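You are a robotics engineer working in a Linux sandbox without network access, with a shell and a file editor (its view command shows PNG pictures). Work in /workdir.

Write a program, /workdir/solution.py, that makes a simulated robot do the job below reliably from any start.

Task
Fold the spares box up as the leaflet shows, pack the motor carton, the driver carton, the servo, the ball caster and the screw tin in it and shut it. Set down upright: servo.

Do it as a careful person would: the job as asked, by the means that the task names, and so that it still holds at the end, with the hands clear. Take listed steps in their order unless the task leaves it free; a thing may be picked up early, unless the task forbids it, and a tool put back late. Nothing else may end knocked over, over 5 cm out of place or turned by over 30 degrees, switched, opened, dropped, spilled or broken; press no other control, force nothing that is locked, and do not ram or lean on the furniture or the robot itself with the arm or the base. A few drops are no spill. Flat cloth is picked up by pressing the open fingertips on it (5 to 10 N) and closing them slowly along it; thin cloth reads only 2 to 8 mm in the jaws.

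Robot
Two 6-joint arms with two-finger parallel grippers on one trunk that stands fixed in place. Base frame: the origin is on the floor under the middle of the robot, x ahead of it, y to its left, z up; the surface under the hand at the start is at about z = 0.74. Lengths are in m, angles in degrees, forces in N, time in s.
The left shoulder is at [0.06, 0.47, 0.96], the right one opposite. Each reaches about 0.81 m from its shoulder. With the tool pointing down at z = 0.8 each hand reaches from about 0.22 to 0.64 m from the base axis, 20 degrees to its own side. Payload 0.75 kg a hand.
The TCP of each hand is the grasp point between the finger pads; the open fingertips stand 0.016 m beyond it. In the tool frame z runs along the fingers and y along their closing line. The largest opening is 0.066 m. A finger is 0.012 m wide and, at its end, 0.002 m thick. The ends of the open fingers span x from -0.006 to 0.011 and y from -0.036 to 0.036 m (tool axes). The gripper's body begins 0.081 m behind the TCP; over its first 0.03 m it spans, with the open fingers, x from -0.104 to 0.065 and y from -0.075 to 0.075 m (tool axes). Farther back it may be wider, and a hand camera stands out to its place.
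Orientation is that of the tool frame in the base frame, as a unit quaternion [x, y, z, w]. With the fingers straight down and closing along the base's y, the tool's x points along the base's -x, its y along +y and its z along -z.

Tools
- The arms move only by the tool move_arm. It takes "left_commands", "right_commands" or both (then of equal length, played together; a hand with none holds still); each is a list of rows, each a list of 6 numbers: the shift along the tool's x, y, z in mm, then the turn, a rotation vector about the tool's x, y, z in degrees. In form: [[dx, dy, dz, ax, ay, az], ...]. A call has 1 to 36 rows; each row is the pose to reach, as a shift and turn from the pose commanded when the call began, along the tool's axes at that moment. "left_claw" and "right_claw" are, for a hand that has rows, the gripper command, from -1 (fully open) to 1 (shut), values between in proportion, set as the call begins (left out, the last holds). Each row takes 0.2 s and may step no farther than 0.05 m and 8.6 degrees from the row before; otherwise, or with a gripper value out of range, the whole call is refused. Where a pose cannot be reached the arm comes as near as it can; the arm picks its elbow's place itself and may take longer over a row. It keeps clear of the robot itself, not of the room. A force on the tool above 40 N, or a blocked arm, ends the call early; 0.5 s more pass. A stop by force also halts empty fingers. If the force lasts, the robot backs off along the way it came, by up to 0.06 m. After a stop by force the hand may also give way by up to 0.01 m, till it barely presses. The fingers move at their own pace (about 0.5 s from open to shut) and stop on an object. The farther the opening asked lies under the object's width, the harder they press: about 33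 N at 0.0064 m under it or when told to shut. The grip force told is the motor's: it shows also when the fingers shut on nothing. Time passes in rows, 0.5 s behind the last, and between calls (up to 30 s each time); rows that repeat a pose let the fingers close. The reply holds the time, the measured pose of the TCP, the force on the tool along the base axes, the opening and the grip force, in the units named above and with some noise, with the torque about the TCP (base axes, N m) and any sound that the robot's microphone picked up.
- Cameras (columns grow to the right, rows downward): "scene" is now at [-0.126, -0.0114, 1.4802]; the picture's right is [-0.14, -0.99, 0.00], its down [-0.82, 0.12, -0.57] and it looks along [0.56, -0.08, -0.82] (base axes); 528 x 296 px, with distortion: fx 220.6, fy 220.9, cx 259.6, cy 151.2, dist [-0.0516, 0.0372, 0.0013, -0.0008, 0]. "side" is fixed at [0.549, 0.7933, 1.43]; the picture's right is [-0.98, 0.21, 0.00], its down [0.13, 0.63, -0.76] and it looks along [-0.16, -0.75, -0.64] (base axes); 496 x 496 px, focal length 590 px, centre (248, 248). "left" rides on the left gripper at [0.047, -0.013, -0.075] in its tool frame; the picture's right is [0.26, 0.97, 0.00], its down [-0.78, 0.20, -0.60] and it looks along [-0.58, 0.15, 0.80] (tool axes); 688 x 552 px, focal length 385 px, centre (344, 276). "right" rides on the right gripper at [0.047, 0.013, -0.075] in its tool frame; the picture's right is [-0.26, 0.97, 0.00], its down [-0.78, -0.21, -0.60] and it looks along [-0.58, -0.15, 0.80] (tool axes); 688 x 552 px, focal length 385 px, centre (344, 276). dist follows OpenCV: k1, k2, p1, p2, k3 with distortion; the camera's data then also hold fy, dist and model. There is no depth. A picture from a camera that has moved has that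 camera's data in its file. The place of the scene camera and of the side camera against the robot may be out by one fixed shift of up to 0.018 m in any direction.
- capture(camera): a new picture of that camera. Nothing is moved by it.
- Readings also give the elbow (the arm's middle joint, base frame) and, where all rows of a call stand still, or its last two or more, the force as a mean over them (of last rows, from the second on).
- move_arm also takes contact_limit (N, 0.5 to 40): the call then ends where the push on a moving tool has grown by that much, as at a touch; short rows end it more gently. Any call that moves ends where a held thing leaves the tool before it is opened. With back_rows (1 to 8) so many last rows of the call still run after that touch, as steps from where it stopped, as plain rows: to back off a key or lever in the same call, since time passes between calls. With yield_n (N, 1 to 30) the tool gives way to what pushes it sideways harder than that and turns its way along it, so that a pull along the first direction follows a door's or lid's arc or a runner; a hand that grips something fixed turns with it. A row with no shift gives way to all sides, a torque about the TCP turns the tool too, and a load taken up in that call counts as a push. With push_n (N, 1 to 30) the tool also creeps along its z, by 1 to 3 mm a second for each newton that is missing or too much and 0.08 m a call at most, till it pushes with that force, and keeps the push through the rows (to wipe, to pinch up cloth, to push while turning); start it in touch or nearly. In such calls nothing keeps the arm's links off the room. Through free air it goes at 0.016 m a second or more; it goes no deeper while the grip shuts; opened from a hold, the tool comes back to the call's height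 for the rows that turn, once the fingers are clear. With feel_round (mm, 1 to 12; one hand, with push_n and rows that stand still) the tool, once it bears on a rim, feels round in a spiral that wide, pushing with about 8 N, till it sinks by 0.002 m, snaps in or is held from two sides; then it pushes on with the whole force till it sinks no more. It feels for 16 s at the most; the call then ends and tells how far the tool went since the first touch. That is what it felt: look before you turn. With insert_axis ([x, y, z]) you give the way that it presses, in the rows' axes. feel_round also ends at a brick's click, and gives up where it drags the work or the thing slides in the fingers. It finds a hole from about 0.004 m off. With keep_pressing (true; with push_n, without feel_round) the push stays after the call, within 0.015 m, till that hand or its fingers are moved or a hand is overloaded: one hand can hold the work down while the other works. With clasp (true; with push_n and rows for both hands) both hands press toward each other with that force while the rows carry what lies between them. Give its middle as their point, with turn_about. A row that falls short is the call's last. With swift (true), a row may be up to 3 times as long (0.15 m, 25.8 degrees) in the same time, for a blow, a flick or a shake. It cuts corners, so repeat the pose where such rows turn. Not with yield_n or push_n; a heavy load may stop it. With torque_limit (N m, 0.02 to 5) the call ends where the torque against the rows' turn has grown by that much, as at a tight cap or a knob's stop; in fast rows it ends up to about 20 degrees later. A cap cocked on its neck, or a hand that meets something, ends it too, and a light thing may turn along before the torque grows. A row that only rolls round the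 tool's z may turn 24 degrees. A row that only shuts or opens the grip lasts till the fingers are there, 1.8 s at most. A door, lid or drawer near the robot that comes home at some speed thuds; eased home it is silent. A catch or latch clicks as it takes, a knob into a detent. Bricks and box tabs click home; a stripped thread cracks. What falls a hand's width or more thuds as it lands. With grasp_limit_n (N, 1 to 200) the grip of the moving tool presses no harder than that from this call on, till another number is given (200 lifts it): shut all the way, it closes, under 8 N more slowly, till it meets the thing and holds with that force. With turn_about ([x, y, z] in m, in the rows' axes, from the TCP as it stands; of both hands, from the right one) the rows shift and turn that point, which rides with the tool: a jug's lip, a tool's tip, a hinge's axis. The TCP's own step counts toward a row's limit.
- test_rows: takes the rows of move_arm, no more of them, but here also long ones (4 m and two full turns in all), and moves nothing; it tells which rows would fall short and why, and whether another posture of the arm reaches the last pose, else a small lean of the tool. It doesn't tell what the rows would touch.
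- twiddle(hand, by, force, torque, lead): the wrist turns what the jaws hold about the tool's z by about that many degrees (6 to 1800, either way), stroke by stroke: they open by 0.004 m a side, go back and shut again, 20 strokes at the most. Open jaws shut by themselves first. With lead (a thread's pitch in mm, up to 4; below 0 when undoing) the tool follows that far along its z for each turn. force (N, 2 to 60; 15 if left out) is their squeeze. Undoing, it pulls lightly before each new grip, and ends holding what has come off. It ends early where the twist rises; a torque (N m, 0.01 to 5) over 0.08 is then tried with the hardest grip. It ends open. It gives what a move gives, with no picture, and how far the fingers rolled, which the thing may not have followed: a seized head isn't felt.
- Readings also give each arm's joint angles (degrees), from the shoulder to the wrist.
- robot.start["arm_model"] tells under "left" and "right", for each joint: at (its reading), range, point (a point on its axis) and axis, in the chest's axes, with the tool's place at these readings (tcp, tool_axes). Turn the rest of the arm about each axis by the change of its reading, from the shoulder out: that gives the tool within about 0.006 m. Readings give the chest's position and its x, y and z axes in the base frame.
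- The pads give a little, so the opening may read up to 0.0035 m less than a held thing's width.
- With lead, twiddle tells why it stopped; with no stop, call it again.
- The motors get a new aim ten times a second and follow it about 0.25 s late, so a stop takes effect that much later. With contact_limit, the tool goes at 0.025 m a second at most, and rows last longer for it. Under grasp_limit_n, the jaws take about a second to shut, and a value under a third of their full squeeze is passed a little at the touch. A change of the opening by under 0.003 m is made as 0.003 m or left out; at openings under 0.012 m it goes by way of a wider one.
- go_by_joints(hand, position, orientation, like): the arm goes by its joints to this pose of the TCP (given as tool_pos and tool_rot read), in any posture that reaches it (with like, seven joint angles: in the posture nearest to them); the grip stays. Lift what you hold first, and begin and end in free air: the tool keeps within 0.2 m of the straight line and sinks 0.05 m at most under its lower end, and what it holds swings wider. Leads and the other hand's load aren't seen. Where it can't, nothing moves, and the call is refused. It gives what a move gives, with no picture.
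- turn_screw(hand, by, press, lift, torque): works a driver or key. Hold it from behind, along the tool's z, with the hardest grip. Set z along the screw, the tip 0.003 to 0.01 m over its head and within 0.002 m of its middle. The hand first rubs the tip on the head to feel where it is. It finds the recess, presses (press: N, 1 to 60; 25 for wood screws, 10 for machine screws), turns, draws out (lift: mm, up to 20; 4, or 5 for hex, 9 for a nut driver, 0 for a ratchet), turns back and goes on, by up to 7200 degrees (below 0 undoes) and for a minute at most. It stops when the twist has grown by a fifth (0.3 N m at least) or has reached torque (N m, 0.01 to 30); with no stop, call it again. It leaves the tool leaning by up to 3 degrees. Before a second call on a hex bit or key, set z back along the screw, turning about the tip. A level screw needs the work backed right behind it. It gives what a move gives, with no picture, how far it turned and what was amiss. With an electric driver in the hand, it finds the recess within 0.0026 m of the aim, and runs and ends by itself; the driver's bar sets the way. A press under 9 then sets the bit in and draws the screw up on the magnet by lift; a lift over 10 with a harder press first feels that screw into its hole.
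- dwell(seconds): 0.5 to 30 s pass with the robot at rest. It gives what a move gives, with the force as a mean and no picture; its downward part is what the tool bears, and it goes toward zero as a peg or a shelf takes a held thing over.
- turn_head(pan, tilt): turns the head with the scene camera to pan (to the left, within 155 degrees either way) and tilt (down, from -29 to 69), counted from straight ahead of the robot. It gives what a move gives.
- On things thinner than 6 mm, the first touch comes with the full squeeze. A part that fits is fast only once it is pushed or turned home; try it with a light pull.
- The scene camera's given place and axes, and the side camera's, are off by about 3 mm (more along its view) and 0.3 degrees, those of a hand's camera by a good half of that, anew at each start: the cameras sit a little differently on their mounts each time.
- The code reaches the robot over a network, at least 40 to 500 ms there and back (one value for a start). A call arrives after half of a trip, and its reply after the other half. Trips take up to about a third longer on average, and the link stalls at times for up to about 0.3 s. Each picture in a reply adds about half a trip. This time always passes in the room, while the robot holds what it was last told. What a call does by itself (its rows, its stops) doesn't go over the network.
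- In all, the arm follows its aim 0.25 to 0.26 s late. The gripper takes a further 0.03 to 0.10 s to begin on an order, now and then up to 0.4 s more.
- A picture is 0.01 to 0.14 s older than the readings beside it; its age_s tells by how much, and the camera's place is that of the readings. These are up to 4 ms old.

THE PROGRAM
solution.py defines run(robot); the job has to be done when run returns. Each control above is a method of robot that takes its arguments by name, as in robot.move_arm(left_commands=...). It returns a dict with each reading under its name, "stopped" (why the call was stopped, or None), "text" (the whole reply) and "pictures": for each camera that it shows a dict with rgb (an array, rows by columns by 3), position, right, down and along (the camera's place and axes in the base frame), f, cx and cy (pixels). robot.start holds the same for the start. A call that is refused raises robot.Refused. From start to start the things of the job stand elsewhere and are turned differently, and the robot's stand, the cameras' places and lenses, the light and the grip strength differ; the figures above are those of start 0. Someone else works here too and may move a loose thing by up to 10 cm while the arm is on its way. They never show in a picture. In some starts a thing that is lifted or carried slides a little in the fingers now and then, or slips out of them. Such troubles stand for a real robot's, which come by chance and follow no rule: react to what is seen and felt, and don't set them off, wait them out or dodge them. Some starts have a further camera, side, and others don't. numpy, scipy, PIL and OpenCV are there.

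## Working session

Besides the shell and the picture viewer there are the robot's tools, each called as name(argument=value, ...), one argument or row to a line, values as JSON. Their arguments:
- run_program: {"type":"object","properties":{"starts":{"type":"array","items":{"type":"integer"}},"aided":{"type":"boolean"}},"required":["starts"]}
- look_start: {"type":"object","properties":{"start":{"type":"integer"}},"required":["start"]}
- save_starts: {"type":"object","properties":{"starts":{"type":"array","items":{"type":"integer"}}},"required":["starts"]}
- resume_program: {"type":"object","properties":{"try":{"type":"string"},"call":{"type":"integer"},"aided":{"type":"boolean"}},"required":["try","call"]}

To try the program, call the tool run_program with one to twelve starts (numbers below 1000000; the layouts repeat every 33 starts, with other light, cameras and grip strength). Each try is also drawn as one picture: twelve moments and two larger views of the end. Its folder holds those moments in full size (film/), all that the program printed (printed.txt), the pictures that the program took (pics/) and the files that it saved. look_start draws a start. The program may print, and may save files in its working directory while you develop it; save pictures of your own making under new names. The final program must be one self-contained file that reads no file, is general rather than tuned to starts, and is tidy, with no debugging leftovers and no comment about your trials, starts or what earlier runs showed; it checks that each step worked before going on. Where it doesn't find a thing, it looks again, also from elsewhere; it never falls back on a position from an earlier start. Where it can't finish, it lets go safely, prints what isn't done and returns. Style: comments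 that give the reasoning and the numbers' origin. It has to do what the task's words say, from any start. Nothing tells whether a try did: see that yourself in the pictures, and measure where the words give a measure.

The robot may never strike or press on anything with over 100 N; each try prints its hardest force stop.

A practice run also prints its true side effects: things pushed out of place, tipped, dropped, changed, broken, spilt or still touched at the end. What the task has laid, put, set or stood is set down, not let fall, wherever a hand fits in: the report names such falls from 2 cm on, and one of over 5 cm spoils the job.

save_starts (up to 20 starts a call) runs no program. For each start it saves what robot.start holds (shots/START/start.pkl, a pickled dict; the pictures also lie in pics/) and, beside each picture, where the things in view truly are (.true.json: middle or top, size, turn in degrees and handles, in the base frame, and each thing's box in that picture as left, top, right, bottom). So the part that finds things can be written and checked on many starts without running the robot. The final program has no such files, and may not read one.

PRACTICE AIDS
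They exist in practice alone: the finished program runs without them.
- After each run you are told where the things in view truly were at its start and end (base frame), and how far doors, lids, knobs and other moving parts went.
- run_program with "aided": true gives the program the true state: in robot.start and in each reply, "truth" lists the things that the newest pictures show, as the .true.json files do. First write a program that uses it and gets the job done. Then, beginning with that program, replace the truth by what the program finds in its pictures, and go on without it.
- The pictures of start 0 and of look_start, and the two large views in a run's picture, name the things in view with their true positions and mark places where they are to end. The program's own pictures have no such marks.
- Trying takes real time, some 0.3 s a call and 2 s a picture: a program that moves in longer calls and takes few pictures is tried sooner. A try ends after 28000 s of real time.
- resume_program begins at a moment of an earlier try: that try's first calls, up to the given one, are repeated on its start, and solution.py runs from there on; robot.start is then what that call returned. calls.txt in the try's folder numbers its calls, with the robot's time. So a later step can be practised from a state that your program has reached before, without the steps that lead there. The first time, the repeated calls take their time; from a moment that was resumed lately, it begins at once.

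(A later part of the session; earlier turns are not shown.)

```bash
cd /workdir; for s in 1012 1014 1005; do echo == $s; grep -A32 "MARK 9" runs/074_start$s/log.txt | cut -c1-200 | tail -29; done; ls runs/074_start1013 runs/074_start1013/pics | tail -30; cat v/t_crop.py; cat v/show.py
```

```text
== 1012
758 stop (0.359 0.003 0) tip[2, -83, 24] F[-1, -4, 0] w60.4 inner=100
761   press [-1. -0. -1.] [ 3.  1. -1.] (0.359 0.003 0) tip[3, 57, 55] F[1, 4, -6] w60.1 back=91 fBE=90 lid=58
762   press [-1. -1. -1.] [2. 1. 1.] (0.359 0.004 0) tip[2, 56, 56] F[0, 7, -5] w60.1 
762 lid 60 (0.359 0.004 0) tip[2, 56, 56] F[0, 7, -5] w60.1 
764 taken (0.359 0.000 0) tip[1, -48, 94] F[7, 11, 1] w47.5 nBE=90 lid=64 nW=86 flap=66
766 backing (0.359 -0.002 0) tip[3, 62, 64] F[2, -2, 0] w60.1 flap=70
767   press [-0.  0. -2.] [ 2. -1. -0.] (0.359 -0.001 0) tip[2, -47, 85] F[12, 15, -1] w47.5 back=87 lid=72 flap=73
768   press [-0.  1. -1.] [ 1. -3. -2.] (0.359 -0.001 0) tip[1, -43, 81] F[-10, -15, 3] w47.9 lid=74 flap=84
769   press [-1.  2. -0.] [ 2. -5. -3.] (0.359 -0.001 0) tip[2, -40, 79] F[-11, -19, 2] w47.9 flap=93
770   press [-1.  2.  0.] [ 2. -3. -1.] (0.359 -0.001 0) tip[2, -37, 80] F[-11, -20, 2] w47.9 back=85 nBE=89 fBE=89 flap=100
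772   press [-2.  1.  1.] [2. 3. 1.] (0.359 -0.001 0) tip[2, -33, 77] F[13, 13, -1] w48.2 lid=76 flap=115
773   press [-2.  0.  0.] [1. 2. 2.] (0.359 -0.001 -1) tip[1, -34, 72] F[13, 14, -2] w47.9 flap=113
774   press [-2. -1.  0.] [1. 2. 2.] (0.359 -0.001 -1) tip[1, -36, 65] F[13, 12, -3] w47.9 lid=79 flap=112
775   press [-2. -0. -1.] [-0.  1.  3.] (0.359 -0.001 -1) tip[0, -37, 62] F[14, 13, -3] w47.9 lid=81 flap=109
776   press [-2. -0. -1.] [-0.  0.  0.] (0.359 -0.001 -1) tip[0, -38, 60] F[5, 1, 8] w48.2 back=86 lid=82 flap=108
777 entered (0.359 -0.001 -1) tip[0, -38, 60] F[5, 1, 8] w48.2 
779   press [-1. -1. -1.] [ 1.  1. -2.] (0.358 -0.001 -1) tip[1, -54, 63] F[12, 17, -4] w66.0 lid=83 flap=91
780   press [-1. -2. -0.] [-0. -0. -2.] (0.358 -0.001 -1) tip[0, -55, 53] F[-3, -3, 6] w66.0 lid=88 flap=90
781   press [-1. -1. -1.] [1. 0. 1.] (0.359 -0.001 -1) tip[1, -55, 48] F[3, 2, 8] w66.0 back=87 lid=91 flap=88
782   press [-1. -1. -1.] [ 1. -0.  1.] (0.359 -0.001 -1) tip[1, -55, 45] F[2, 3, 7] w65.7 lid=92 flap=87
783   press [-1. -1. -1.] [ 1. -0.  0.] (0.359 -0.001 -1) tip[1, -55, 45] F[1, 3, -5] w66.0 
783 home (0.359 -0.001 -1) tip[1, -55, 45] F[1, 3, -5] w66.0 
790 seated (0.358 -0.001 -1) tip[1, -69, 47] F[11, 13, 19] w65.7 nW=87 rim=88 flap=86 inner=93
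796 look err(-0.9 1.8 0.4) rim=82/88 inner=97/92 back=90/87 lid=90/93 flap=90/86 nBE=84/90 fBE=84/90 (0.355 -0.007 -2)
796 MARK 10 shut the lid t1745
799 things screw[-45,39,13] ball [8,41,14] motor[53,9,18] drive[-44,-20,12] servo[7,-20,18]
801 end (0.357 -0.007 -2) 
801 {'back': 87, 'nS': 89, 'nBE': 90, 'fS': 89, 'fBE': 90, 'lid': 93, 'front': 89, 'nW': 87, 'rim': 88, 'flap': 86, 'nFE': 90, 'inner': 92, 'fW': 88, 'fFE': 90}
801 END t1751 cpu63
== 1014
704 stop (0.360 0.005 1) tip[0, -82, 24] F[-3, -2, -1] w60.5 inner=100
707   press [-0. -2. -3.] [3. 2. 1.] (0.360 0.005 1) tip[3, 58, 57] F[1, 4, -5] w59.8 back=91 nBE=90 lid=56 fBE=90
708   press [-1. -2. -2.] [ 2.  1. -0.] (0.360 0.005 1) tip[2, 56, 55] F[-6, 8, 6] w59.8 lid=60
708 lid 60 (0.360 0.005 1) tip[2, 56, 55] F[-6, 8, 6] w59.8 
710 taken (0.360 0.005 1) tip[1, -47, 94] F[6, 9, 1] w47.5 flap=62 lid=64 nW=86
712 backing (0.360 0.004 1) tip[1, 65, 62] F[-1, 1, -2] w59.8 flap=64
713   press [-0.  0. -2.] [ 1. -1. -1.] (0.360 0.004 1) tip[1, -46, 85] F[11, 15, -2] w47.5 back=89 flap=70 lid=70
714   press [-0.  0. -1.] [ 1. -2. -2.] (0.360 0.004 1) tip[1, -42, 82] F[-9, -16, 4] w47.5 flap=84
715   press [-0.  2. -1.] [ 1. -4. -1.] (0.360 0.004 1) tip[1, -39, 81] F[-9, -19, 2] w47.9 back=88 flap=90 lid=71
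716   press [ 0.  2. -2.] [ 1. -2. -0.] (0.360 0.004 1) tip[1, -36, 81] F[-11, -20, 2] w47.9 flap=97
718   press [-0.  2. -1.] [ 1. -0. -0.] (0.360 0.004 1) tip[1, -35, 75] F[11, 13, -2] w47.9 back=87 flap=103 lid=75
719   press [-0.  2. -2.] [1. 0. 1.] (0.360 0.004 1) tip[1, -37, 71] F[12, 12, -2] w47.9 lid=77
720   press [-1.  2. -1.] [ 1.  0. -0.] (0.360 0.004 1) tip[1, -38, 64] F[12, 11, -3] w47.9 lid=81
721   press [-1.  2. -1.] [ 1. -1. -0.] (0.360 0.004 1) tip[1, -39, 59] F[12, 12, -3] w47.9 flap=101 lid=83
722   press [-1.  3. -2.] [-0. -1.  1.] (0.360 0.004 0) tip[0, -39, 61] F[-5, -14, -2] w47.9 flap=99
723 entered (0.360 0.004 0) tip[0, -39, 61] F[-5, -14, -2] w47.9 
725   press [-0. -1. -2.] [-1.  1. -2.] (0.360 0.001 1) tip[-1, -54, 64] F[12, 16, -4] w65.9 flap=91
726   press [-0. -1. -1.] [-0. -1. -1.] (0.360 0.001 1) tip[0, -56, 53] F[2, 5, 8] w65.9 flap=90 lid=88
727   press [-0. -0. -2.] [ 0. -1. -0.] (0.360 0.001 1) tip[0, -56, 47] F[2, 4, 8] w65.9 flap=88 lid=91
728   press [-1. -1. -1.] [ 1.  1. -0.] (0.360 0.001 1) tip[1, -54, 44] F[-9, -15, 5] w65.9 flap=87 lid=93
729   press [-1. -1. -1.] [-0.  0.  0.] (0.360 0.001 1) tip[0, -54, 44] F[11, 14, -6] w65.9 
729 home (0.360 0.001 1) tip[0, -54, 44] F[11, 14, -6] w65.9 
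737 seated (0.360 0.001 1 t1) tip[1, -71, 48] F[12, 17, 17] w65.9 rim=82 inner=97 fS=89 nW=88
743 look err(3.3 3.9 0.8) back=90/87 lid=90/93 flap=90/86 nBE=84/90 fBE=84/90 (0.359 -0.004 -1)
743 MARK 10 shut the lid t1977
746 things screw[-45,39,13] ball [8,42,14] motor[54,11,18] drive[-44,-19,12] servo[7,-20,18]
748 end (0.357 -0.004 -1) rim=83
748 {'nS': 89, 'front': 89, 'back': 87, 'nBE': 90, 'nFE': 90, 'rim': 83, 'inner': 96, 'fS': 89, 'flap': 86, 'fW': 88, 'lid': 93, 'fBE': 90, 'nW': 88, 'fFE': 90}
748 END t1983 cpu57
== 1005
755 stop (0.359 0.000 0) tip[0, -82, 23] F[-1, -1, -2] w60.5 inner=100
758   press [-0. -1. -2.] [2. 1. 0.] (0.360 0.000 0) tip[2, 57, 56] F[2, 4, -6] w59.8 back=91 nBE=90 lid=57 fBE=90
759   press [-1. -2. -2.] [2. 1. 0.] (0.360 0.000 0) tip[2, 56, 55] F[-4, 7, 0] w59.8 lid=59
759 lid 60 (0.360 0.000 0) tip[2, 56, 55] F[-4, 7, 0] w59.8 
761 taken (0.359 -0.003 0) tip[2, -48, 93] F[3, 4, 0] w47.5 lid=65 flap=63
763 backing (0.359 -0.004 0) tip[0, 63, 62] F[0, -2, -1] w60.1 flap=65
764   press [-0.  0. -1.] [ 1. -2. -1.] (0.359 -0.004 0) tip[1, -47, 84] F[12, 16, -3] w47.5 back=88 lid=72 flap=70
765   press [-0.  1. -0.] [ 1. -3. -3.] (0.359 -0.004 0) tip[1, -44, 80] F[-10, -16, 4] w47.5 lid=73 flap=82
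766   press [-0.  2. -0.] [ 1. -3. -1.] (0.359 -0.004 0) tip[1, -39, 81] F[-12, -20, 3] w47.9 back=85 nBE=89 fBE=89 flap=91
767   press [ 0.  2. -0.] [ 1. -3. -0.] (0.359 -0.003 0) tip[1, -36, 81] F[-12, -20, 4] w47.9 flap=96
769   press [-0.  2. -0.] [1. 1. 0.] (0.359 -0.003 0) tip[1, -35, 76] F[12, 13, -3] w47.9 lid=76 flap=105
770   press [-0.  2. -1.] [1. 1. 2.] (0.359 -0.003 0) tip[1, -36, 71] F[13, 12, -3] w47.9 lid=78
771   press [-1.  2. -1.] [1. 0. 1.] (0.359 -0.003 0) tip[1, -38, 65] F[13, 12, -3] w47.9 lid=81
772   press [-1.  2. -1.] [1. 0. 0.] (0.359 -0.003 0) tip[1, -38, 60] F[12, 11, -4] w47.9 back=86 lid=83
773   press [-1.  2. -1.] [ 1. -0. -1.] (0.359 -0.003 0) tip[1, -39, 59] F[14, 12, -4] w47.9 flap=103
774 entered (0.359 -0.003 0) tip[1, -39, 59] F[14, 12, -4] w47.9 
776   press [-0. -1. -1.] [-1. -0. -3.] (0.359 -0.004 0) tip[-1, -55, 62] F[11, 16, -4] w65.9 flap=91
777   press [-0. -0. -0.] [ 0. -2. -2.] (0.359 -0.004 0) tip[0, -57, 52] F[-2, -2, 7] w65.9 lid=89 flap=89
778   press [-0.  0. -1.] [ 0. -1. -0.] (0.359 -0.004 0) tip[0, -56, 47] F[0, -2, 8] w65.9 lid=92 flap=88
779   press [-0. -0. -1.] [0. 1. 0.] (0.359 -0.004 0) tip[0, -54, 45] F[2, 3, 8] w65.9 lid=93
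780   press [-0. -0. -0.] [-0.  0. -1.] (0.359 -0.004 0) tip[0, -55, 44] F[-8, -13, 4] w65.9 back=87 flap=86
780 home (0.359 -0.004 0) tip[0, -55, 44] F[-8, -13, 4] w65.9 
788 seated (0.359 -0.004 0) tip[1, -71, 48] F[1, 0, 19] w65.9 nW=88 flap=85 rim=84 inner=97
794 look err(1.3 3.2 0.3) back=90/87 lid=90/93 flap=90/85 nBE=84/89 fBE=84/89 (0.359 -0.001 -1)
794 MARK 10 shut the lid t1825
797 things screw[-45,37,13] ball [6,39,14] motor[53,-2,18] drive[-49,-28,12] servo[4,-28,18]
799 end (0.358 -0.007 -1) 
799 {'back': 87, 'nBE': 89, 'nS': 89, 'lid': 93, 'fBE': 89, 'front': 90, 'nW': 88, 'fS': 89, 'nFE': 90, 'fW': 88, 'flap': 85, 'rim': 84, 'inner': 96, 'fFE': 90}
799 END t1831 cpu65
874_scene.json
874_scene.png
876_scene.json
876_scene.png
895_left.json
895_left.png
896_scene.json
896_scene.png
899_scene.json
899_scene.png
901_scene.json
901_scene.png
911_scene.json
911_scene.png
914_left.json
914_left.png
915_scene.json
915_scene.png
917_scene.json
917_scene.png
919_scene.json
919_scene.png
934_left.json
934_left.png
935_scene.json
935_scene.png
939_side.json
939_side.png
940_scene.json
940_scene.png
"""crop round a thing: t_crop.py name RUN:call ..."""
from x3 import *
name={'s':'servo','c':'ball caster'}[sys.argv[1]];tiles=[]
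for a in sys.argv[2:]:
    run,n=a.split(':');run='%s_start%s'%tuple(run.split('_'));S=load_shots(run,lambda h:h['n']==int(n))[-1];im=S['pic']['rgb']
    v=View(S['pic'],S['camera']);c=apply(S['gauge'],S['things'][name]['centre']);x,y=v.project(c).round().astype(int)
    w=int(0.05*v.focal[0]/np.linalg.norm(c-v.camera[:3,3]))
    im=np.pad(im,((w,w),(w,w),(0,0)))[y:y+2*w,x:x+2*w];im=cv2.resize(im,(300,300),interpolation=cv2.INTER_CUBIC).copy();cv2.putText(im,a,(4,16),0,.5,(255,255,0),1);tiles.append(im)
while len(tiles)%5: tiles.append(tiles[0]*0)
cv2.imwrite('/workdir/pics/t.png',np.vstack([np.hstack(tiles[i:i+5]) for i in range(0,len(tiles),5)])[...,::-1])
"""show.py RUN:call[:x,y,size] ... -> pics/t.png"""
from x3 import *
tiles=[]
for a in sys.argv[1:]:
    run,n,*c=a.split(':');S=load_shots(run,lambda h:h['n']<=int(n) and h['n']>int(n)-4)[-1];im=S['pic']['rgb']
    if c: x,y,w=map(int,c[0].split(','));im=im[max(y-w,0):y+w,max(x-w,0):x+w]
    im=cv2.resize(im,(int(400*im.shape[1]/im.shape[0]),400)).copy();cv2.putText(im,'%s:%d'%(run[-3:],S['n']),(4,16),0,.6,(255,255,0),2);tiles.append(im)
W=1500;rows=[[]]
for t in tiles:
    if sum(x.shape[1] for x in rows[-1])+t.shape[1]>W: rows.append([])
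    rows[-1].append(t)
rows=[np.hstack(r) for r in rows];w=max(r.shape[1] for r in rows)
cv2.imwrite('/workdir/pics/t.png',np.vstack([np.pad(r,((0,0),(0,w-r.shape[1]),(0,0))) for r in rows])[...,::-1])
```

```bash
cd /workdir; cat src/c_box.py src/e_watch.py
```

```text
# ---------------------------------------------------------------- the blank

# Box frame, in mm: origin under the middle of the floor, u across towards the side wall
# that is far from the robot, v towards the lid, z up. Sizes were measured on the blank.
CARD = 3.0
FRONT_WALL = 0.0115     # m: the rolled front wall is three layers of card, and has some play
U, V, Z = np.eye(3)
NEAR, FAR, FRONT, REAR = -1, 1, -1, 1


def mirrored(half):
    """A whole outline from its half on the far side."""
    return half + [(-u, v) for u, v in reversed(half)]


def blank():
    """Each panel's parent, a point of its crease, its way out from there and its outline."""
    panels = {
        "floor": (None, (0, 0), V, mirrored([(91.5, -76.5), (91.5, 76.5)])),
        "front": ("floor", (0, -76.5), -V, mirrored([(94.3, -121.5), (94.3, -76.5)])),
        "rim": ("front", (0, -121.5), -V, mirrored([(89.9, -128.5), (90, -121.5)])),
        "inner": ("rim", (0, -128.5), -V, mirrored([(33, -171.7), (35, -175), (67, -175), (69, -171.7),
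                                                    (87.3, -171.7), (89.9, -128.5)])),
        "back": ("floor", (0, 76.5), V, mirrored([(92.5, 76.5), (92.5, 121.7)])),
        "lid": ("back", (0, 121.7), V, mirrored([(88.2, 121.7), (88.2, 265)])),
        "flap": ("lid", (0, 265), V, mirrored([(82.7, 265), (70.7, 302)])),
    }
    for s in (NEAR, FAR):
        def flip(points):
            return [(s * u, v) for u, v in points[::s]]
        panels["side", s] = ("floor", (91.5 * s, 0), s * U,
                             flip([(91.5, -74.3), (137.5, -74.3), (137.5, 74.3), (91.5, 74.3)]))
        panels["ear", s, FRONT] = (("side", s), (115 * s, -73.5), -V, flip(
            [(95.7, -132.3), (125.5, -132.3), (136, -112.3), (136, -73.5), (95.7, -73.5)]))
        panels["ear", s, REAR] = (("side", s), (115 * s, 73.5), V, flip(
            [(95.2, 73.5), (135.7, 73.5), (135.7, 106), (125.7, 126.2), (95.2, 126.2)]))
        panels["wing", s] = ("lid", (87 * s, 200), s * U, flip(
            [(87, 128), (95, 129.8), (103, 135), (110, 143), (117, 154), (124.7, 167.5),
             (124.7, 243.8), (87, 258.5)]))
    return panels


PANELS = blank()
CREASES = list(PANELS)[1:]


def fold(angles):
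    """Where each panel of the flat blank goes (4 x 4, mm) at these crease angles (degrees)."""
    frames = {"floor": np.eye(4)}
    for name in CREASES:
        parent, point, out, _ = PANELS[name]
        R = turn(np.cross(out, Z), angles.get(name, 0) * DEG)
        p = np.r_[point, CARD / 2]
        frames[name] = frames[parent] @ pose(R, p - R @ p)
    return frames


# ---------------------------------------------------------------- knowing where things are

# Views for the calibration: place on the blank, distance, lean back and aside, roll. They
# were picked by covariance analysis to leave about 0.6 mm at the fingertips during the work.
POSTURES = ((0, 0.3, 10, 0, 50), (0.04, 0.35, 10, -25, 100), (0.08, 0.3, 60, -25, 100),
            (0, 0.35, 45, -45, -50), (0.08, 0.35, 10, -45, 0), (0, 0.25, 60, 0, -150),
            (0.08, 0.3, 10, 25, -100), (0, 0.3, -10, 25, -50), (0.08, 0.3, -10, 45, 50),
            (0.08, 0.25, 10, 45, 150), (0.08, 0.35, 30, 25, 50))
ITEM_HEIGHT = 0.032     # of the tallest loose thing, which may stand anywhere
FLAT = dict.fromkeys(CREASES, 0.0)
# Corners of the gripper's slide and of its two cameras (tool frame), from the hand's pictures.
HULL = np.array([(x, y, z) for xs, ys, zs in (((-35, 0, 35), range(-78, 79, 26), (-112, -75)),
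                                              ((-120, -88, -55), (-22, 0, 22), (-150, -95)),
                                              ((65,), (-28, 28), (-100, -78)))
                 for x in xs for y in ys for z in zs]) / 1000
PLATFORM = np.where(GRID[..., 0] < 0.19, 0.1, 0)      # the robot's own, beside the table


def hand_points(T, width=OPEN):
    """Points on the hand's outside. The fingers widen by 0.026 m over their 0.076 m."""
    fingers = [(x + k * flare, side * (width / 2 + y * (0.002 + k * 0.026)), 0.016 - k * 0.076)
               for side in (-1, 1) for k in (0, 0.15, 0.3, 0.5, 0.75, 1)
               for x, flare in ((0, -0.034), (0.01, 0.018)) for y in (0, 1)]
    return apply(T, np.vstack([fingers, HULL]))


def stated(picture):
    """The camera's pose as the picture gives it."""
    axes = np.stack([picture[k] for k in ("right", "down", "along")], 1)
    return pose(Rot.from_matrix(axes).as_matrix(), picture["position"])


class Watcher(Body):
    """Calibrates the arms on the flat blank, then keeps track of the box and its creases."""

    def __init__(self, robot):
        super().__init__(robot)
        self.head, self.head_error = None, np.zeros(6)      # the scene camera's stated pose, and its error
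        self.box, self.angles = None, dict(FLAT)
        self.edge = self.seam = None    # x of the table's near edge; y where it meets the grey bench
        self.plain = self.brown = None  # the cells that are bare, and those of the brown table
        self.last_seen = None           # the cells' colours at the last look
        # Heights over the table. Till it is seen, the leaflet is taken to be as near as can be.
        self.ground = np.maximum(np.clip(2 * (GRID[..., 0] - 0.53), 0, 0.3), PLATFORM)

    def picture(self, name):
        return self.robot.capture(camera=name)["pictures"][name]

    def view(self, name, width=OPEN):
        """A new picture with its camera's true pose; a hand's own fingers are blacked out."""
        if name == "scene":
            picture = self.picture(name)
            self.head = stated(picture)
            return View(picture, self.head @ twist(self.head_error), (0.0005, 0.02 * DEG))
        # Shut fingers would hide much; the wrist settles while they open.
        self.grip(name, width, grasp_limit_n=FULL)
        arm = self.arms[name]
        view = View(self.picture(name), arm.camera(arm.q))
        fingers = hand_points(arm.now, arm.width)[:-len(HULL)].reshape(2, -1, 3)
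        for finger in fingers:
            outline = cv2.convexHull(view.project(finger).round().astype(np.int32))
            cv2.fillConvexPoly(view.rgb, outline, (0.01,) * 3)
        return view

    def reaches(self, hand, T, bent=14):
        """Whether T is well within reach, with the wrist `bent` enough to turn every way."""
        arm = self.arms[hand]
        q, miss = arm.solve(T, arm.posture(T))
        spare = np.ptp(arm.limits, axis=1) / 2 - abs(q - arm.limits.mean(1))
        return miss < 0.001 and q[4] >= bent * DEG and np.all(spare > np.radians([4, 2, 10, 4, 4, 4]))

    def box_heights(self, spare=4):
        """How high the box stands over each cell, with some cells to spare round it."""
        card = np.zeros(self.ground.shape, np.float32)
        for P in faces(self.box, self.angles) if self.box is not None else []:
            card = np.maximum(card, grid_cover([P]) * np.float32(P[:, 2].max() - TABLE))
        return cv2.dilate(card, np.ones((2 * spare + 1,) * 2))

    def heights(self, least=ITEM_HEIGHT):
        """How high anything may stand over each cell."""
        return np.maximum(np.maximum(self.ground, least), self.box_heights())

    def room(self, T, heights, width=OPEN):
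        """By how much the hand at T clears these heights."""
        P = hand_points(T, width)
        return np.min(P[:, 2] - TABLE - lookup(heights, P))

    def travel(self, hand, T, depth=2):
        """Go by the joints; where that would swing the hand into something, by a point above."""
        arm, heights = self.arms[hand], self.heights()
        way = [arm.actual(q) for q in np.linspace(arm.q, arm.solve(T, arm.posture(T))[0], 13)]
        room = [self.room(W, heights) for W in way]
        worst = int(np.argmin(room))
        if depth and room[worst] < min(0.03, room[0] - 0.004, room[-1] - 0.004):
            inward = unit((arm.shoulder - way[worst][:3, 3]) * (1, 1, 0))
            for k in np.arange(0.04, 0.2, 0.02):
                via = shifted(way[worst], k * (UP + 0.5 * inward))
                if self.room(via, heights) > 0.05 and self.reaches(hand, via, 0):
                    self.travel(hand, via, depth - 1)
                    self.travel(hand, T, depth - 1)
                    return
        self.jump(hand, T)

    def viewpoint(self, hand, target, distance, back=0, aside=0, roll=0):
        """Tool pose from which the hand's camera sees the target, clear of the fingers; or None.

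        The hand leans `back` towards its shoulder and `aside`, and further back if it must.
        """
        arm = self.arms[hand]
        out, heights = unit((target - arm.shoulder) * (1, 1, 0)), self.heights()
        across = np.cross(UP, out)
        for more, farther in sorted(product(range(0, 48, 8), (0, 0.04, 0.08)), key=lambda c: c[0] + 200 * c[1]):
            along = np.tan(min(back + more, 65) * DEG) * out + np.tan(aside * DEG) * across - UP
            R = tool_axes(along, across) @ turn(Z, roll * DEG)
            sight = (distance + farther) * unit([-0.42, 0.11 * arm.side, 0.9])
            T = pose(R, target - R @ (arm.mount[:3, 3] + sight))
            if self.room(T, heights) > 0.035 and self.reaches(hand, T, 0):
                return T
        return None

    def above(self, T, way=UP, least=0.0):
        """The pose moved that way till the hand is clear of everything."""
        heights = self.heights()
        for k in np.arange(least, 0.2, 0.01):
            if self.room(shifted(T, k * way), heights) > 0.02:
                break
        return shifted(T, k * way)

    def rise(self, hand):
        """Lift the hand clear of everything."""
        T = self.above(self.arms[hand].now)
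        if apart(T, self.arms[hand].now)[0] > 0.005:
            self.follow(hand, [T], hold=0, relax=False)

    def away(self, hand):
        """Take the arm out of the other's way and out of the head camera's view of the work."""
        side = self.arms[hand].side
        T = pose(tool_axes([0.1, 0, -1], V), [0.33, 0.5 * side, 1.02])
        if apart(T, self.arms[hand].now)[0] > 0.03:
            self.rise(hand)
            self.travel(hand, T)

    def find_blank(self):
        """Search all that the arms can reach, with the head in several directions. Returns the view."""
        for pan, tilt in ((5, 55), (20, 50), (-10, 60)):
            self.take(self.robot.turn_head(pan=pan, tilt=tilt))
            view = self.view("scene")
            score, box = search(view, on_table(0.42, 0.12, 0), FLAT, 0.3, range(-60, 61, 3))
            if score > 0.55:
                self.box = fit([view], box, FLAT, (0.006, 2 * DEG), {})[0]
                return view
        raise GiveUp("the flat blank is not to be seen")

    def sighting(self, name, view):
        """The camera's pose against the flat blank and the matrix that weighs its error, if enough shows."""
        view.spread = np.repeat([0.012, 2.5 * DEG], 3)
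        _, _, count, cov = fit([view], self.box, FLAT, (1e-6, 1e-6), {})
        if count < 70:
            return []
        weight = np.linalg.inv(np.linalg.cholesky(cov[3:, 3:] / 4 + np.diag(np.repeat([2e-4, 4e-4], 3) ** 2)))
        return [(name, self.head if name == "scene" else self.arms[name].q, inv(self.box) @ view.camera, weight)]

    def adjust(self, sightings, box):
        """Find the errors of arms and head, and the blank's place, that explain all sightings
        (Gauss-Newton). Returns each sighting's miss, in units of its own spread."""
        spread = np.r_[Arm.SPREAD, Arm.SPREAD, [0.009] * 3, [0.3 * DEG] * 3, 0.03, 0.03, 0.1]
        own = {"left": np.arange(20), "right": np.arange(20, 40), "scene": np.arange(40, 46)}

        def place(e):
            return box @ twist([*e[46:48], 0, 0, 0, e[48]])

        def miss(x, name, reading, seen, weight):
            e = x * spread
            errors = e[own[name]]
            camera = reading @ twist(errors) if name == "scene" else self.arms[name].camera(reading, errors)
            E = inv(place(e) @ seen) @ camera
            return weight @ np.r_[E[:3, 3], rotvec(E)]

        x, nudge = np.zeros(len(spread)), 1e-4 * np.eye(len(spread))
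        for k in range(5):
            misses = np.array([miss(x, *s) for s in sightings])
            H, g = np.eye(len(x)), x.copy()
            for s, r in zip(sightings, misses):
                J = np.zeros((6, len(x)))
                for i in (*own[s[0]], 46, 47, 48):
                    J[:, i] = (miss(x + nudge[i], *s) - r) / 1e-4
                w = 1 if k < 2 else 1 / (1 + r @ r / 36)    # once it is near, outliers count less
                H, g = H + w * J.T @ J, g + w * J.T @ r
            x -= np.linalg.solve(H, g)
        e = x * spread
        self.box, self.head_error = place(e), e[own["scene"]]
        for hand in HANDS:
            self.arms[hand].errors = e[own[hand]]
        return misses

    def feel_friction(self, hand):
        """Up and down through free air over the place of work, to learn the joints' lags."""
        T = pose(tool_axes(-UP, V), (0.4, 0.05 * self.arms[hand].side, TABLE + 0.07))
        self.travel(hand, T)
        for height in (0.04, 0) * 4:
            self.follow(hand, [shifted(T, UP * height)], free=True)

    def calibrate(self):
        """Show the flat blank to each hand's camera in postures as varied as the work's."""
        for hand in HANDS:
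            self.grip(hand, OPEN)
            self.away(hand)
        for _ in range(3):
            first = self.find_blank()
            box, sightings = self.box, self.sighting("scene", first)
            for hand in HANDS:
                arm = self.arms[hand]
                for k, (v, distance, back, aside, roll) in enumerate(POSTURES):
                    target = apply(self.box, [0, 0.02 + v * arm.side, 0])
                    T = self.viewpoint(hand, target, distance, back, aside * arm.side, roll * arm.side)
                    if T is None:
                        continue
                    self.travel(hand, T)
                    view = self.view(hand)
                    reach = 0.08 if k == 0 else 0.024       # the first view takes out most of the error
                    found = search(view, self.box, FLAT, reach, np.linspace(-125, 125, 11) * reach)[1]
                    view.camera = self.box @ inv(found) @ view.camera
                    sightings += self.sighting(hand, view)
                    if k % 3 == 0:
                        self.adjust(sightings, box)
                self.feel_friction(hand)
                self.away(hand)
            misses = self.adjust(sightings, box)
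            self.report(sightings, misses)
            before = self.box
            view = self.find_blank()
            names = [s[0] for s, m in zip(sightings, misses) if np.linalg.norm(m) < 8]
            # If someone has shifted the blank meanwhile, the sightings do not belong together.
            if apart(before, self.box)[0] < 0.003 and min(map(names.count, HANDS)) >= 5:
                self.map_fixtures(view)
                return
        raise GiveUp("the hands' cameras do not agree about the blank")

    def hidden(self, view):
        """The cells of the table that the box hides in this view."""
        return grid_cover([cast(P, view.camera[:3, 3]) for P in faces(self.box, self.angles)])

    def survey(self, view):
        """Map what is bare of the brown table and of the grey bench to its right. Returns the first."""
        c, x = view.colours(view.project(GRID)), GRID[..., 0]
        under_box = cv2.dilate(self.hidden(view), np.ones((5, 5))) > 0
        wood = (is_wood(c) & (c[..., 1] > 0.7) | under_box) & (x > 0.24)
        rows = (x[:, 0] > 0.27) & (x[:, 0] < 0.78)
        seam = int(np.argmax(wood[rows].mean(0) > 0.4))
        shade = np.log(c / np.median(c[rows, max(seam - 10, 0):max(seam - 2, 1)], (0, 1)))
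        bench = (np.ptp(shade, axis=2) < 0.1) & (abs(shade[..., 1]) < 0.2)
        wood[:, :seam] = bench[:, seam:] = False
        self.seam, self.plain = GRID[0, seam, 1], wood | bench
        self.plain[:, seam - 2:seam + 2] = self.plain[:, seam - 3, None] & self.plain[:, seam + 2, None]
        return wood

    def map_fixtures(self, view):
        """Map what stays where it is: the table's edge, the leaflets and what is on the bench."""
        c, x, y = view.colours(view.project(GRID)), GRID[..., 0], GRID[..., 1]
        wood = self.survey(view)
        self.edge = x[np.argmax(wood[:, y[0] >= self.seam].mean(1) > 0.3), 0]
        # The leaflets face the robot and lean back by 29 degrees, so they rise with the distance.
        white = cv2.morphologyEx(np.uint8(is_card(c) & ~self.plain & (x > 0.5)), cv2.MORPH_CLOSE, np.ones((5, 1)))
        sheets = cv2.morphologyEx(white, cv2.MORPH_OPEN, np.ones((25, 25)))
        foot = np.float32(np.where(sheets.any(0), x[sheets.argmax(0), 0], 9))[None]
        foot[foot > cv2.erode(foot, np.ones((1, 25))) + 0.014] = 9     # slanting edges are only perspective
        rise = np.clip(1.9 * (x + 0.008 - cv2.erode(foot, np.ones((1, 3)))), 0, 0.3)
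        # Farther on the bench stand someone else's things, which are all kept clear of.
        self.ground = np.maximum(np.where(y < self.seam - 0.18, np.maximum(self.ground, 0.05), rise), PLATFORM)
        # Only where the table is known to be brown does white mean card.
        table = cv2.morphologyEx(np.uint8(wood), cv2.MORPH_CLOSE, np.ones((21, 21)))
        self.brown = cv2.erode(table, np.ones((3, 3))) * (rise == 0)
        self.last_seen = c

    def evidence(self, view):
        """For each pixel, +1 for card before the brown table and -1 for the bare table."""
        rims = cv2.findContours(np.uint8(self.brown), cv2.RETR_EXTERNAL, cv2.CHAIN_APPROX_NONE)[0]
        known = view.cover([GRID[r[:, 0, 1], r[:, 0, 0]] for r in rims])
        tint = np.log(view.rgb[..., 2] / view.rgb[..., 0])      # 0.32 where they mix half and half
        valid = (tint > -0.17) & (tint < 0.75) & (view.rgb[..., 1] > np.interp(tint, [0.1, 0.3], [0.4, 0.85]))
        return np.clip((tint - 0.32) / 0.15, -1, known) * valid

    def look(self, ranges, far=False, close=True):
        """Measure the box, and the creases that may lie anywhere in their `ranges`.

        The head's camera looks across the box, and the left hand's, from `close` by, along it. The
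        `far` side wall rises along both lines of sight, unless the hand goes right over it.
        """
        views = []
        if close:
            self.rise("left")
            target = apply(self.box, [0.05 * far, 0.03, 0.02])
            T = self.viewpoint("left", target, 0.42, 12, -10, 40 + 30 * far)
            if T is not None:
                self.travel("left", T)
                views.append(self.view("left"))
        views.append(self.view("scene"))
        box, angles = self.track(views, ranges)
        # Apart from its blurred rim and its shaded outside, little but the red tin may look brown.
        scene, shape = views[-1], faces(box, angles)
        signs = self.evidence(scene)[(cv2.erode(scene.cover(shape), np.ones((3, 3))) > 0) & ~shaded(scene, shape)]
        if not signs.size or np.mean(signs < -0.5) > 0.15 or np.mean(signs > 0.5) < 0.15:
            raise Upset("the box does not look as it should")
        self.box, self.angles = box, angles
        self.last_seen = scene.colours(scene.project(GRID))

    def track(self, views, ranges):
        """The box's pose and crease angles that agree best with the views."""
        signs, cameras = [self.evidence(v) for v in views], [v.camera for v in views]

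        def agreement(box, angles):
            shape = faces(box, angles)
            covered = sum(np.sum(e * v.cover(shape)) for e, v in zip(signs, views))
            # Where the pictures cannot tell, the expected angle wins.
            return covered - 3 * sum(abs(angles[n] - self.angles[n]) for n in ranges)

        def fitted(box, angles, doubt):
            for view, camera in zip(views, cameras):
                view.camera = camera
            loose = {n: doubt if n in ranges else 0.7 for n in CREASES if n in ranges or abs(angles[n]) > 3}
            return fit(views, box, angles, (0.005, 1.5 * DEG), loose)[:2]

        def refine(box):
            # Most of the outline does not depend on the doubtful creases, so the box comes first.
            box, angles = fitted(box, self.angles, 10)
            # The lid rides on the back wall, so these two are also tried together.
            for names in [("back", "lid")] * ("lid" in ranges) + [(n,) for n in ranges] * 2:
                tried = [[np.clip(angles[n], *ranges[n]), *np.arange(*ranges[n], 4.0 * len(names))] for n in names]
                angles = max([{**angles, **dict(zip(names, a))} for a in product(*tried)],
                             key=lambda a: agreement(box, a))
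            found = fitted(box, angles, 3)
            return agreement(*found), found

        score, best = refine(self.box)
        # Someone may have moved the box, or it may have slid under the hand.
        slid = search(views[-1], self.box, best[1], 0.14, range(-36, 37, 3), self.brown)[1]
        gap, turned = apart(slid, best[0])
        if gap > 0.008 or turned > 3 * DEG:
            best = max((score, best), refine(slid), key=lambda found: found[0])[1]
        # A crease that was bent right over comes to rest more repeatably than it can be seen.
        angles = {n: best[1][n] if n in ranges and (a < 60 or abs(best[1][n] - a) > 10) else a
                  for n, a in self.angles.items()}
        return fitted(best[0], angles, 0.7)[0], angles

    def check_box(self, most=40):
        """If many cells show table where the last look had card, someone has shifted the box."""
        view = self.view("scene")
        bare = is_card(self.last_seen) & is_wood(view.colours(view.project(GRID))) & (self.hidden(view) > 0)
        self.note("bare %d" % bare.sum()) if bare.sum() > 15 else None
        if bare.sum() > most:
            raise Upset("the box has been moved")
```

```bash
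cd /workdir; cat src/b_arm.py
```

```text
# ---------------------------------------------------------------- the arms

JOINTS = [0, 1, 3, 4, 5, 6]             # the third joint of the readings is a dummy
TIP = np.array([0.005, 0.0, 0.016])     # end of the shut fingers in the tool frame
OPEN = 0.066                            # the jaws' largest opening
WRIST = 0.2                             # from the TCP back to where the three wrist axes meet
FULL = 200                              # this grasp limit lifts the limit


class Arm:
    """Kinematics of one arm, the errors of its readings and the friction of its joints."""

    # Spread of the error terms before anything is seen: joint zeros (6), shift (3) and
    # tilt (2) of the base, sag of shoulder and elbow per N m (2), scale of the waist (1),
    # and the seat of the hand camera (6). They follow the task's "millimetres and degrees".
    SPREAD = np.r_[np.array([1.2, 1.5, 1.5, 3, 3, 3]) * DEG, [0.004] * 3, [0.5 * DEG] * 2,
                   [0.06 * DEG] * 2, 0.006, [0.0016] * 3, [0.2 * DEG] * 3]

    # N m per radian of each joint, measured from how far the tool gives under a load.
    STIFF = np.array([120.0, 265, 227, 25, 60, 20])

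    def __init__(self, start, hand):
        self.hand = hand
        self.side = 1 if hand == "left" else -1
        model, chest = start["arm_model"][hand], np.array(start["chest position"])
        self.q0 = np.radians(model["at"])[JOINTS]
        self.points = np.array(model["point"])[JOINTS] + chest
        self.axes = unit(np.array(model["axis"])[JOINTS])
        self.limits = np.radians(model["range"])[JOINTS]
        self.home = pose(Rot.from_matrix(np.array(model["tool_axes"]).T).as_matrix(),
                         model["tcp"] + chest)
        self.shoulder = self.points[1]
        # The camera's seat on the gripper, as the task describes it.
        self.mount = pose(Rot.from_euler("ZXZ", [-90 - 14.83 * self.side, 36.65, 180],
                                         degrees=True).as_matrix(),
                          (0.0474, -0.0126 * self.side, -0.0753))
        self.errors = np.zeros(len(self.SPREAD))
        self.q = self.q0.copy()
        self.command = self.home.copy()     # pose that the motors were last told
        self.goal = None                    # true pose last aimed at
        self.aim = None                     # its joints, and which way and how far each turned last
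        self.width = start[hand + "_width"]
        # Command less reading while a joint turns up or down; refined from every free move.
        self.lag_up = np.radians([0.18, -0.12, 0.06, 0.35, 0.3, 0.15])
        self.lag_down = np.radians([-0.22, -2.45, -0.8, -0.25, -0.35, -0.3])

    def chain(self, q):
        """Nominal tool pose, and each joint's point and axis."""
        R, t = np.eye(3), np.zeros(3)
        points, axes = np.empty((6, 3)), np.empty((6, 3))
        for j in range(6):
            p = self.points[j]
            points[j], axes[j] = R @ p + t, R @ self.axes[j]
            r = turn(self.axes[j], q[j] - self.q0[j])
            t = t + R @ (p - r @ p)
            R = R @ r
        return pose(R, t) @ self.home, points, axes

    def weight(self, q):
        """Rough torque of the arm's own weight (0.7, 0.75 and 1.9 kg) on shoulder and elbow, in N m."""
        _, points, _ = self.chain(q)
        radial = unit(points[4] - points[1] - UP * (points[4] - points[1])[2])
        r = (points - points[1]) @ radial
        elbow = 9.81 * (0.7 * (r[3] - r[2]) + 0.75 * (r[5] - r[2]))
        return np.array([elbow + 9.81 * 1.9 * r[2], elbow])

    def actual(self, q, errors=None):
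        """True tool pose at the joint readings q."""
        e = self.errors if errors is None else errors
        bent = q + e[:6]
        # The errors that vary are counted from a posture in the middle of the work.
        bent[0] += e[13] * (q[0] - 0.9)
        bent[1:3] += e[11:13] * (self.weight(q) - (7.0, 3.0))
        base = twist(np.r_[0, 0, 0, e[9:11], 0])
        base[:3, 3] = e[6:9] + self.shoulder - base[:3, :3] @ self.shoulder
        return base @ self.chain(bent)[0]

    def camera(self, q, errors=None):
        """True pose of the hand's camera at the joint readings q."""
        e = self.errors if errors is None else errors
        return self.actual(q, e) @ self.mount @ twist(e[14:20])

    def nominal_joints(self, T, q):
        """Damped Newton steps to the joints at which the nominal tool is at T."""
        for _ in range(40):
            C, points, axes = self.chain(q)
            miss = np.r_[T[:3, 3] - C[:3, 3], 0.2 * rotvec(T[:3, :3] @ C[:3, :3].T)]
            if miss @ miss < 1e-9:
                break
            J = np.vstack([np.cross(axes, C[:3, 3] - points).T, 0.2 * axes.T])
            step = np.linalg.solve(J.T @ J + 2e-5 * np.eye(6), J.T @ miss)
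            q = np.clip(q + step * min(1, 0.4 / max(abs(step).max(), 1e-9)), *self.limits.T)
        return q, np.linalg.norm(miss)

    def posture(self, T):
        """Joints for T with the elbow up and the wrist bent down: first the wrist's place, then its turn."""
        centre = T[:3, 3] - WRIST * T[:3, 2]
        q = np.r_[self.q0[0], 0.3, 1.1, 0, 0, 0]
        for _ in range(12):
            _, points, axes = self.chain(q)
            J = np.cross(axes[:3], points[4] - points[:3]).T
            step = np.linalg.solve(J.T @ J + 1e-4 * np.eye(3), J.T @ (centre - points[4]))
            q[:3] = np.clip(q[:3] + np.clip(step, -0.5, 0.5), *self.limits[:3].T)
        C, _, axes = self.chain(q)
        F = np.stack([axes[3], axes[4], np.cross(axes[3], axes[4])], 1)
        q[3:] = Rot.from_matrix(F.T @ T[:3, :3] @ C[:3, :3].T @ F).as_euler("XYX")
        q[5] *= np.sign(axes[3] @ axes[5])
        return np.clip(q, *self.limits.T)

    def solve(self, T, q):
        """Joint readings near q at which the tool truly is at T, and the miss left over."""
        for _ in range(6):
            aim = T @ inv(self.actual(q)) @ self.chain(q)[0]
            last, (q, miss) = q, self.nominal_joints(aim, q)
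            if abs(q - last).max() < 0.004:
                break
        return q, miss

    def read(self, reply):
        """The pose reading is finer than the joint readings, so it is used to refine them."""
        h = self.hand
        T = pose(Rot.from_quat(reply[h + "_tool_rot"]).as_matrix(), reply[h + "_tool_pos"])
        q = np.radians(reply[h + "_joint angles"])[JOINTS]
        C, points, axes = self.chain(q)
        w = np.array([1 / 1e-4] * 3 + [1 / 1e-3] * 3)
        J = np.vstack([np.cross(axes, C[:3, 3] - points).T, axes.T]) * w[:, None]
        miss = np.r_[T[:3, 3] - C[:3, 3], rotvec(T[:3, :3] @ C[:3, :3].T)] * w
        self.q = q + np.linalg.solve(J.T @ J + np.eye(6) / 1e-3 ** 2, J.T @ miss)
        self.width = reply[h + "_width"]

    @property
    def now(self):
        """Where the tool truly is."""
        return self.actual(self.q)

    def lags(self, q):
        """Middle and half width of the band of lags in which the joints stick.

        The shoulder sags with the weight on it, and half of its friction grows likewise.
        """
        load = np.ones(6)
        load[1] = self.weight(q)[0] / 7.0
        return (self.lag_up + self.lag_down) / 2 * load, (self.lag_up - self.lag_down) / 4 * (1 + load)

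    def commands(self, poses, hold, relax, push=None, firm=True):
        """Motor poses that lead the tool through the true poses in spite of friction.

        A joint starts to turn only when its command leads it by the lag, so the lag is
        added in the direction in which each joint has to go. With `relax` the command
        then returns to the middle of that band, where the joints do not creep. For a `push`
        (N) the command also leads by as much as the joints give under it, and if the push is
        to be `firm`, the shoulder's friction is overcome as well.
        """
        q = at = self.q
        lead = np.zeros(6)
        moved = np.zeros(6)
        out = []
        for T in poses:
            q, miss = self.solve(T, q)
            if miss > 0.004:
                raise Upset(f"the {self.hand} arm cannot reach {T[:3, 3].round(3)}")
            step = q - at
            go = abs(step) > 0.04 * DEG
            moved = np.where(go, np.where(np.sign(step) == lead, moved, 0) + abs(step), moved)
            lead = np.where(go, np.sign(step), lead)
            at = np.where(go, q, at)
            sag, band = self.lags(q)
            bend = np.zeros(6)
            if push is not None:
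                C, points, axes = self.chain(q)
                bend = np.cross(axes, apply(C, TIP) - points) @ push / self.STIFF
                if firm:
                    lead[1] = np.sign(bend[1])
            out.append(self.chain(q + bend + sag + lead * band)[0])
        self.aim = (q, lead, moved)
        out += [out[-1]] * hold
        if relax:
            out.append(self.chain(q + sag)[0])
        return out

    def learn(self):
        """Refine the lags from where a move through free air has ended."""
        q, lead, moved = self.aim
        miss = np.clip(q - self.q, -0.6 * DEG, 0.6 * DEG)
        gain = np.where(moved > 1.0 * DEG, 0.25, 0.0)
        self.lag_up += gain * miss * (lead > 0)
        self.lag_down += gain * miss * (lead < 0)
        self.lag_down = np.minimum(self.lag_down, self.lag_up)


def line(A, poses, step, angle=7 * DEG):
    """Poses from A through `poses`, no more than `step` apart."""
    out = []
    for B in poses:
        d, a = apart(A, B)
        n = int(max(d / step, a / angle) - 1e-6) + 1
        out += [blend(A, B, (i + 1) / n) for i in range(n)]
        A = B
    return out


class Body:
    """Moves the two arms in terms of true poses."""

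    def __init__(self, robot):
        self.robot = robot
        self.arms = {h: Arm(robot.start, h) for h in HANDS}
        self.load = None        # the loose thing that is being carried
        self.clicks = 0         # how many have been heard
        self.take(robot.start)

    def take(self, reply):
        """Take in the readings and sounds of a reply."""
        self.clicks += sum(t.count("click") for t in reply["text"].splitlines() if t.startswith("heard"))
        for arm in self.arms.values():
            arm.read(reply)
        return reply

    def send(self, hand, commands, width=None, **extra):
        """Play motor poses, in as many calls as it takes. A touch ends them if `extra` asks for that."""
        arm = self.arms[hand]
        if width is not None:
            extra[hand + "_claw"] = float(np.clip(1 - 2 * width / OPEN, -1, 1))
        while commands:
            # A call takes 36 rows, and a row may step 0.05 m and 8.6 degrees.
            rows = line(arm.command, commands, 0.048, 8.3 * DEG)
            rows, commands = rows[:36], rows[36:]
            steps = [inv(arm.command) @ row for row in rows]
            arm.command = rows[-1]
            extra[hand + "_commands"] = [np.r_[E[:3, 3] * 1000, rotvec(E) / DEG].tolist() for E in steps]
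            reply = self.take(self.robot.move_arm(**extra))
            why = reply["stopped"] or ("out of reach" in reply["text"] and "a pose is out of reach")
            if why:
                # After a stop the robot aims both hands at where they are.
                for stopped in self.arms.values():
                    stopped.command = stopped.chain(stopped.q)[0]
                row = re.search(r"stopped in row (\d+)", reply["text"])
                # Card that slides between the pads is reported as lost; the move goes on.
                if "held thing" in why and row and not self.load:
                    commands = rows[int(row[1]) - 1:] + commands
                elif "contact_limit" in extra and "held thing" not in why:
                    return
                else:
                    raise Upset(why)

    def follow(self, hand, poses, step=0.03, width=None, hold=1, relax=True, push=None, firm=True,
               onward=False, free=False, **extra):
        """Lead the hand through true poses, by `step` a row, and `hold` the last for so many rows.

        The jaws go to `width`. The way starts where the hand is, or `onward` from its last aim.
        `free` says that nothing is touched, so that the miss at the end tells of the friction.
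        """
        arm = self.arms[hand]
        way = line(arm.goal if onward else arm.now, poses, step)
        arm.goal = poses[-1]
        self.send(hand, arm.commands(way, hold, relax and push is None, push, firm), width, **extra)
        if free:
            arm.learn()

    def press(self, hand, poses, push, most=20, width=None):
        """Go from pose to pose against a spring. The force that it takes (up to `most`) is found from
        the arm's give, which is far steadier than the force readings, and is returned."""
        arm, push = self.arms[hand], np.array(push, float)
        for T in poses:
            self.follow(hand, [T], step=0.008, width=width, hold=0, push=push, firm=False, onward=True)
            C, points, axes = arm.chain(arm.q)
            J = np.cross(axes, apply(C, TIP) - points)
            push = push + 0.6 * np.linalg.solve(J.T / arm.STIFF @ J, apply(T, TIP) - apply(arm.now, TIP))
            push *= min(1, most / max(np.linalg.norm(push), 1e-6))
            self.note("  press %s %s" % (push.round(), (1000 * (apply(arm.now, TIP) - apply(T, TIP))).round()), hand)
        return push

    def settle(self, hand, T, within=0.001, tries=3):
        """Repeat the aim until the readings put the fingertips on it. True if they were found there."""
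        arm = self.arms[hand]
        for _ in range(tries):
            if np.linalg.norm(apply(arm.now, TIP) - apply(T, TIP)) < within:
                return True
            self.follow(hand, [T])
        return False

    def jump(self, hand, T):
        """Go by the joints through free air; this also fixes what the motors are told."""
        arm = self.arms[hand]
        self.swing(hand, arm.solve(T, arm.posture(T))[0])
        arm.goal = T

    def swing(self, hand, q, depth=3):
        """Go to these joint readings."""
        arm = self.arms[hand]
        C = arm.chain(q + arm.lags(q)[0])[0]
        try:
            self.take(self.robot.go_by_joints(hand=hand, position=C[:3, 3].tolist(),
                                              orientation=Rot.from_matrix(C[:3, :3]).as_quat().tolist(),
                                              like=np.insert(np.degrees(q), 2, 0).tolist()))
        except self.robot.Refused as refusal:
            # A wide swing is refused; its halves stay nearer to their straight lines.
            if not depth:
                raise Upset(f"the {hand} arm finds no way") from refusal
            self.swing(hand, (arm.q + q) / 2, depth - 1)
            self.swing(hand, q, depth - 1)
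        else:
            arm.command = C

    def grip(self, hand, width, rows=3, **extra):
        """Move the jaws alone; they need about three rows for their whole way."""
        self.send(hand, [self.arms[hand].command] * rows, width, **extra)
```

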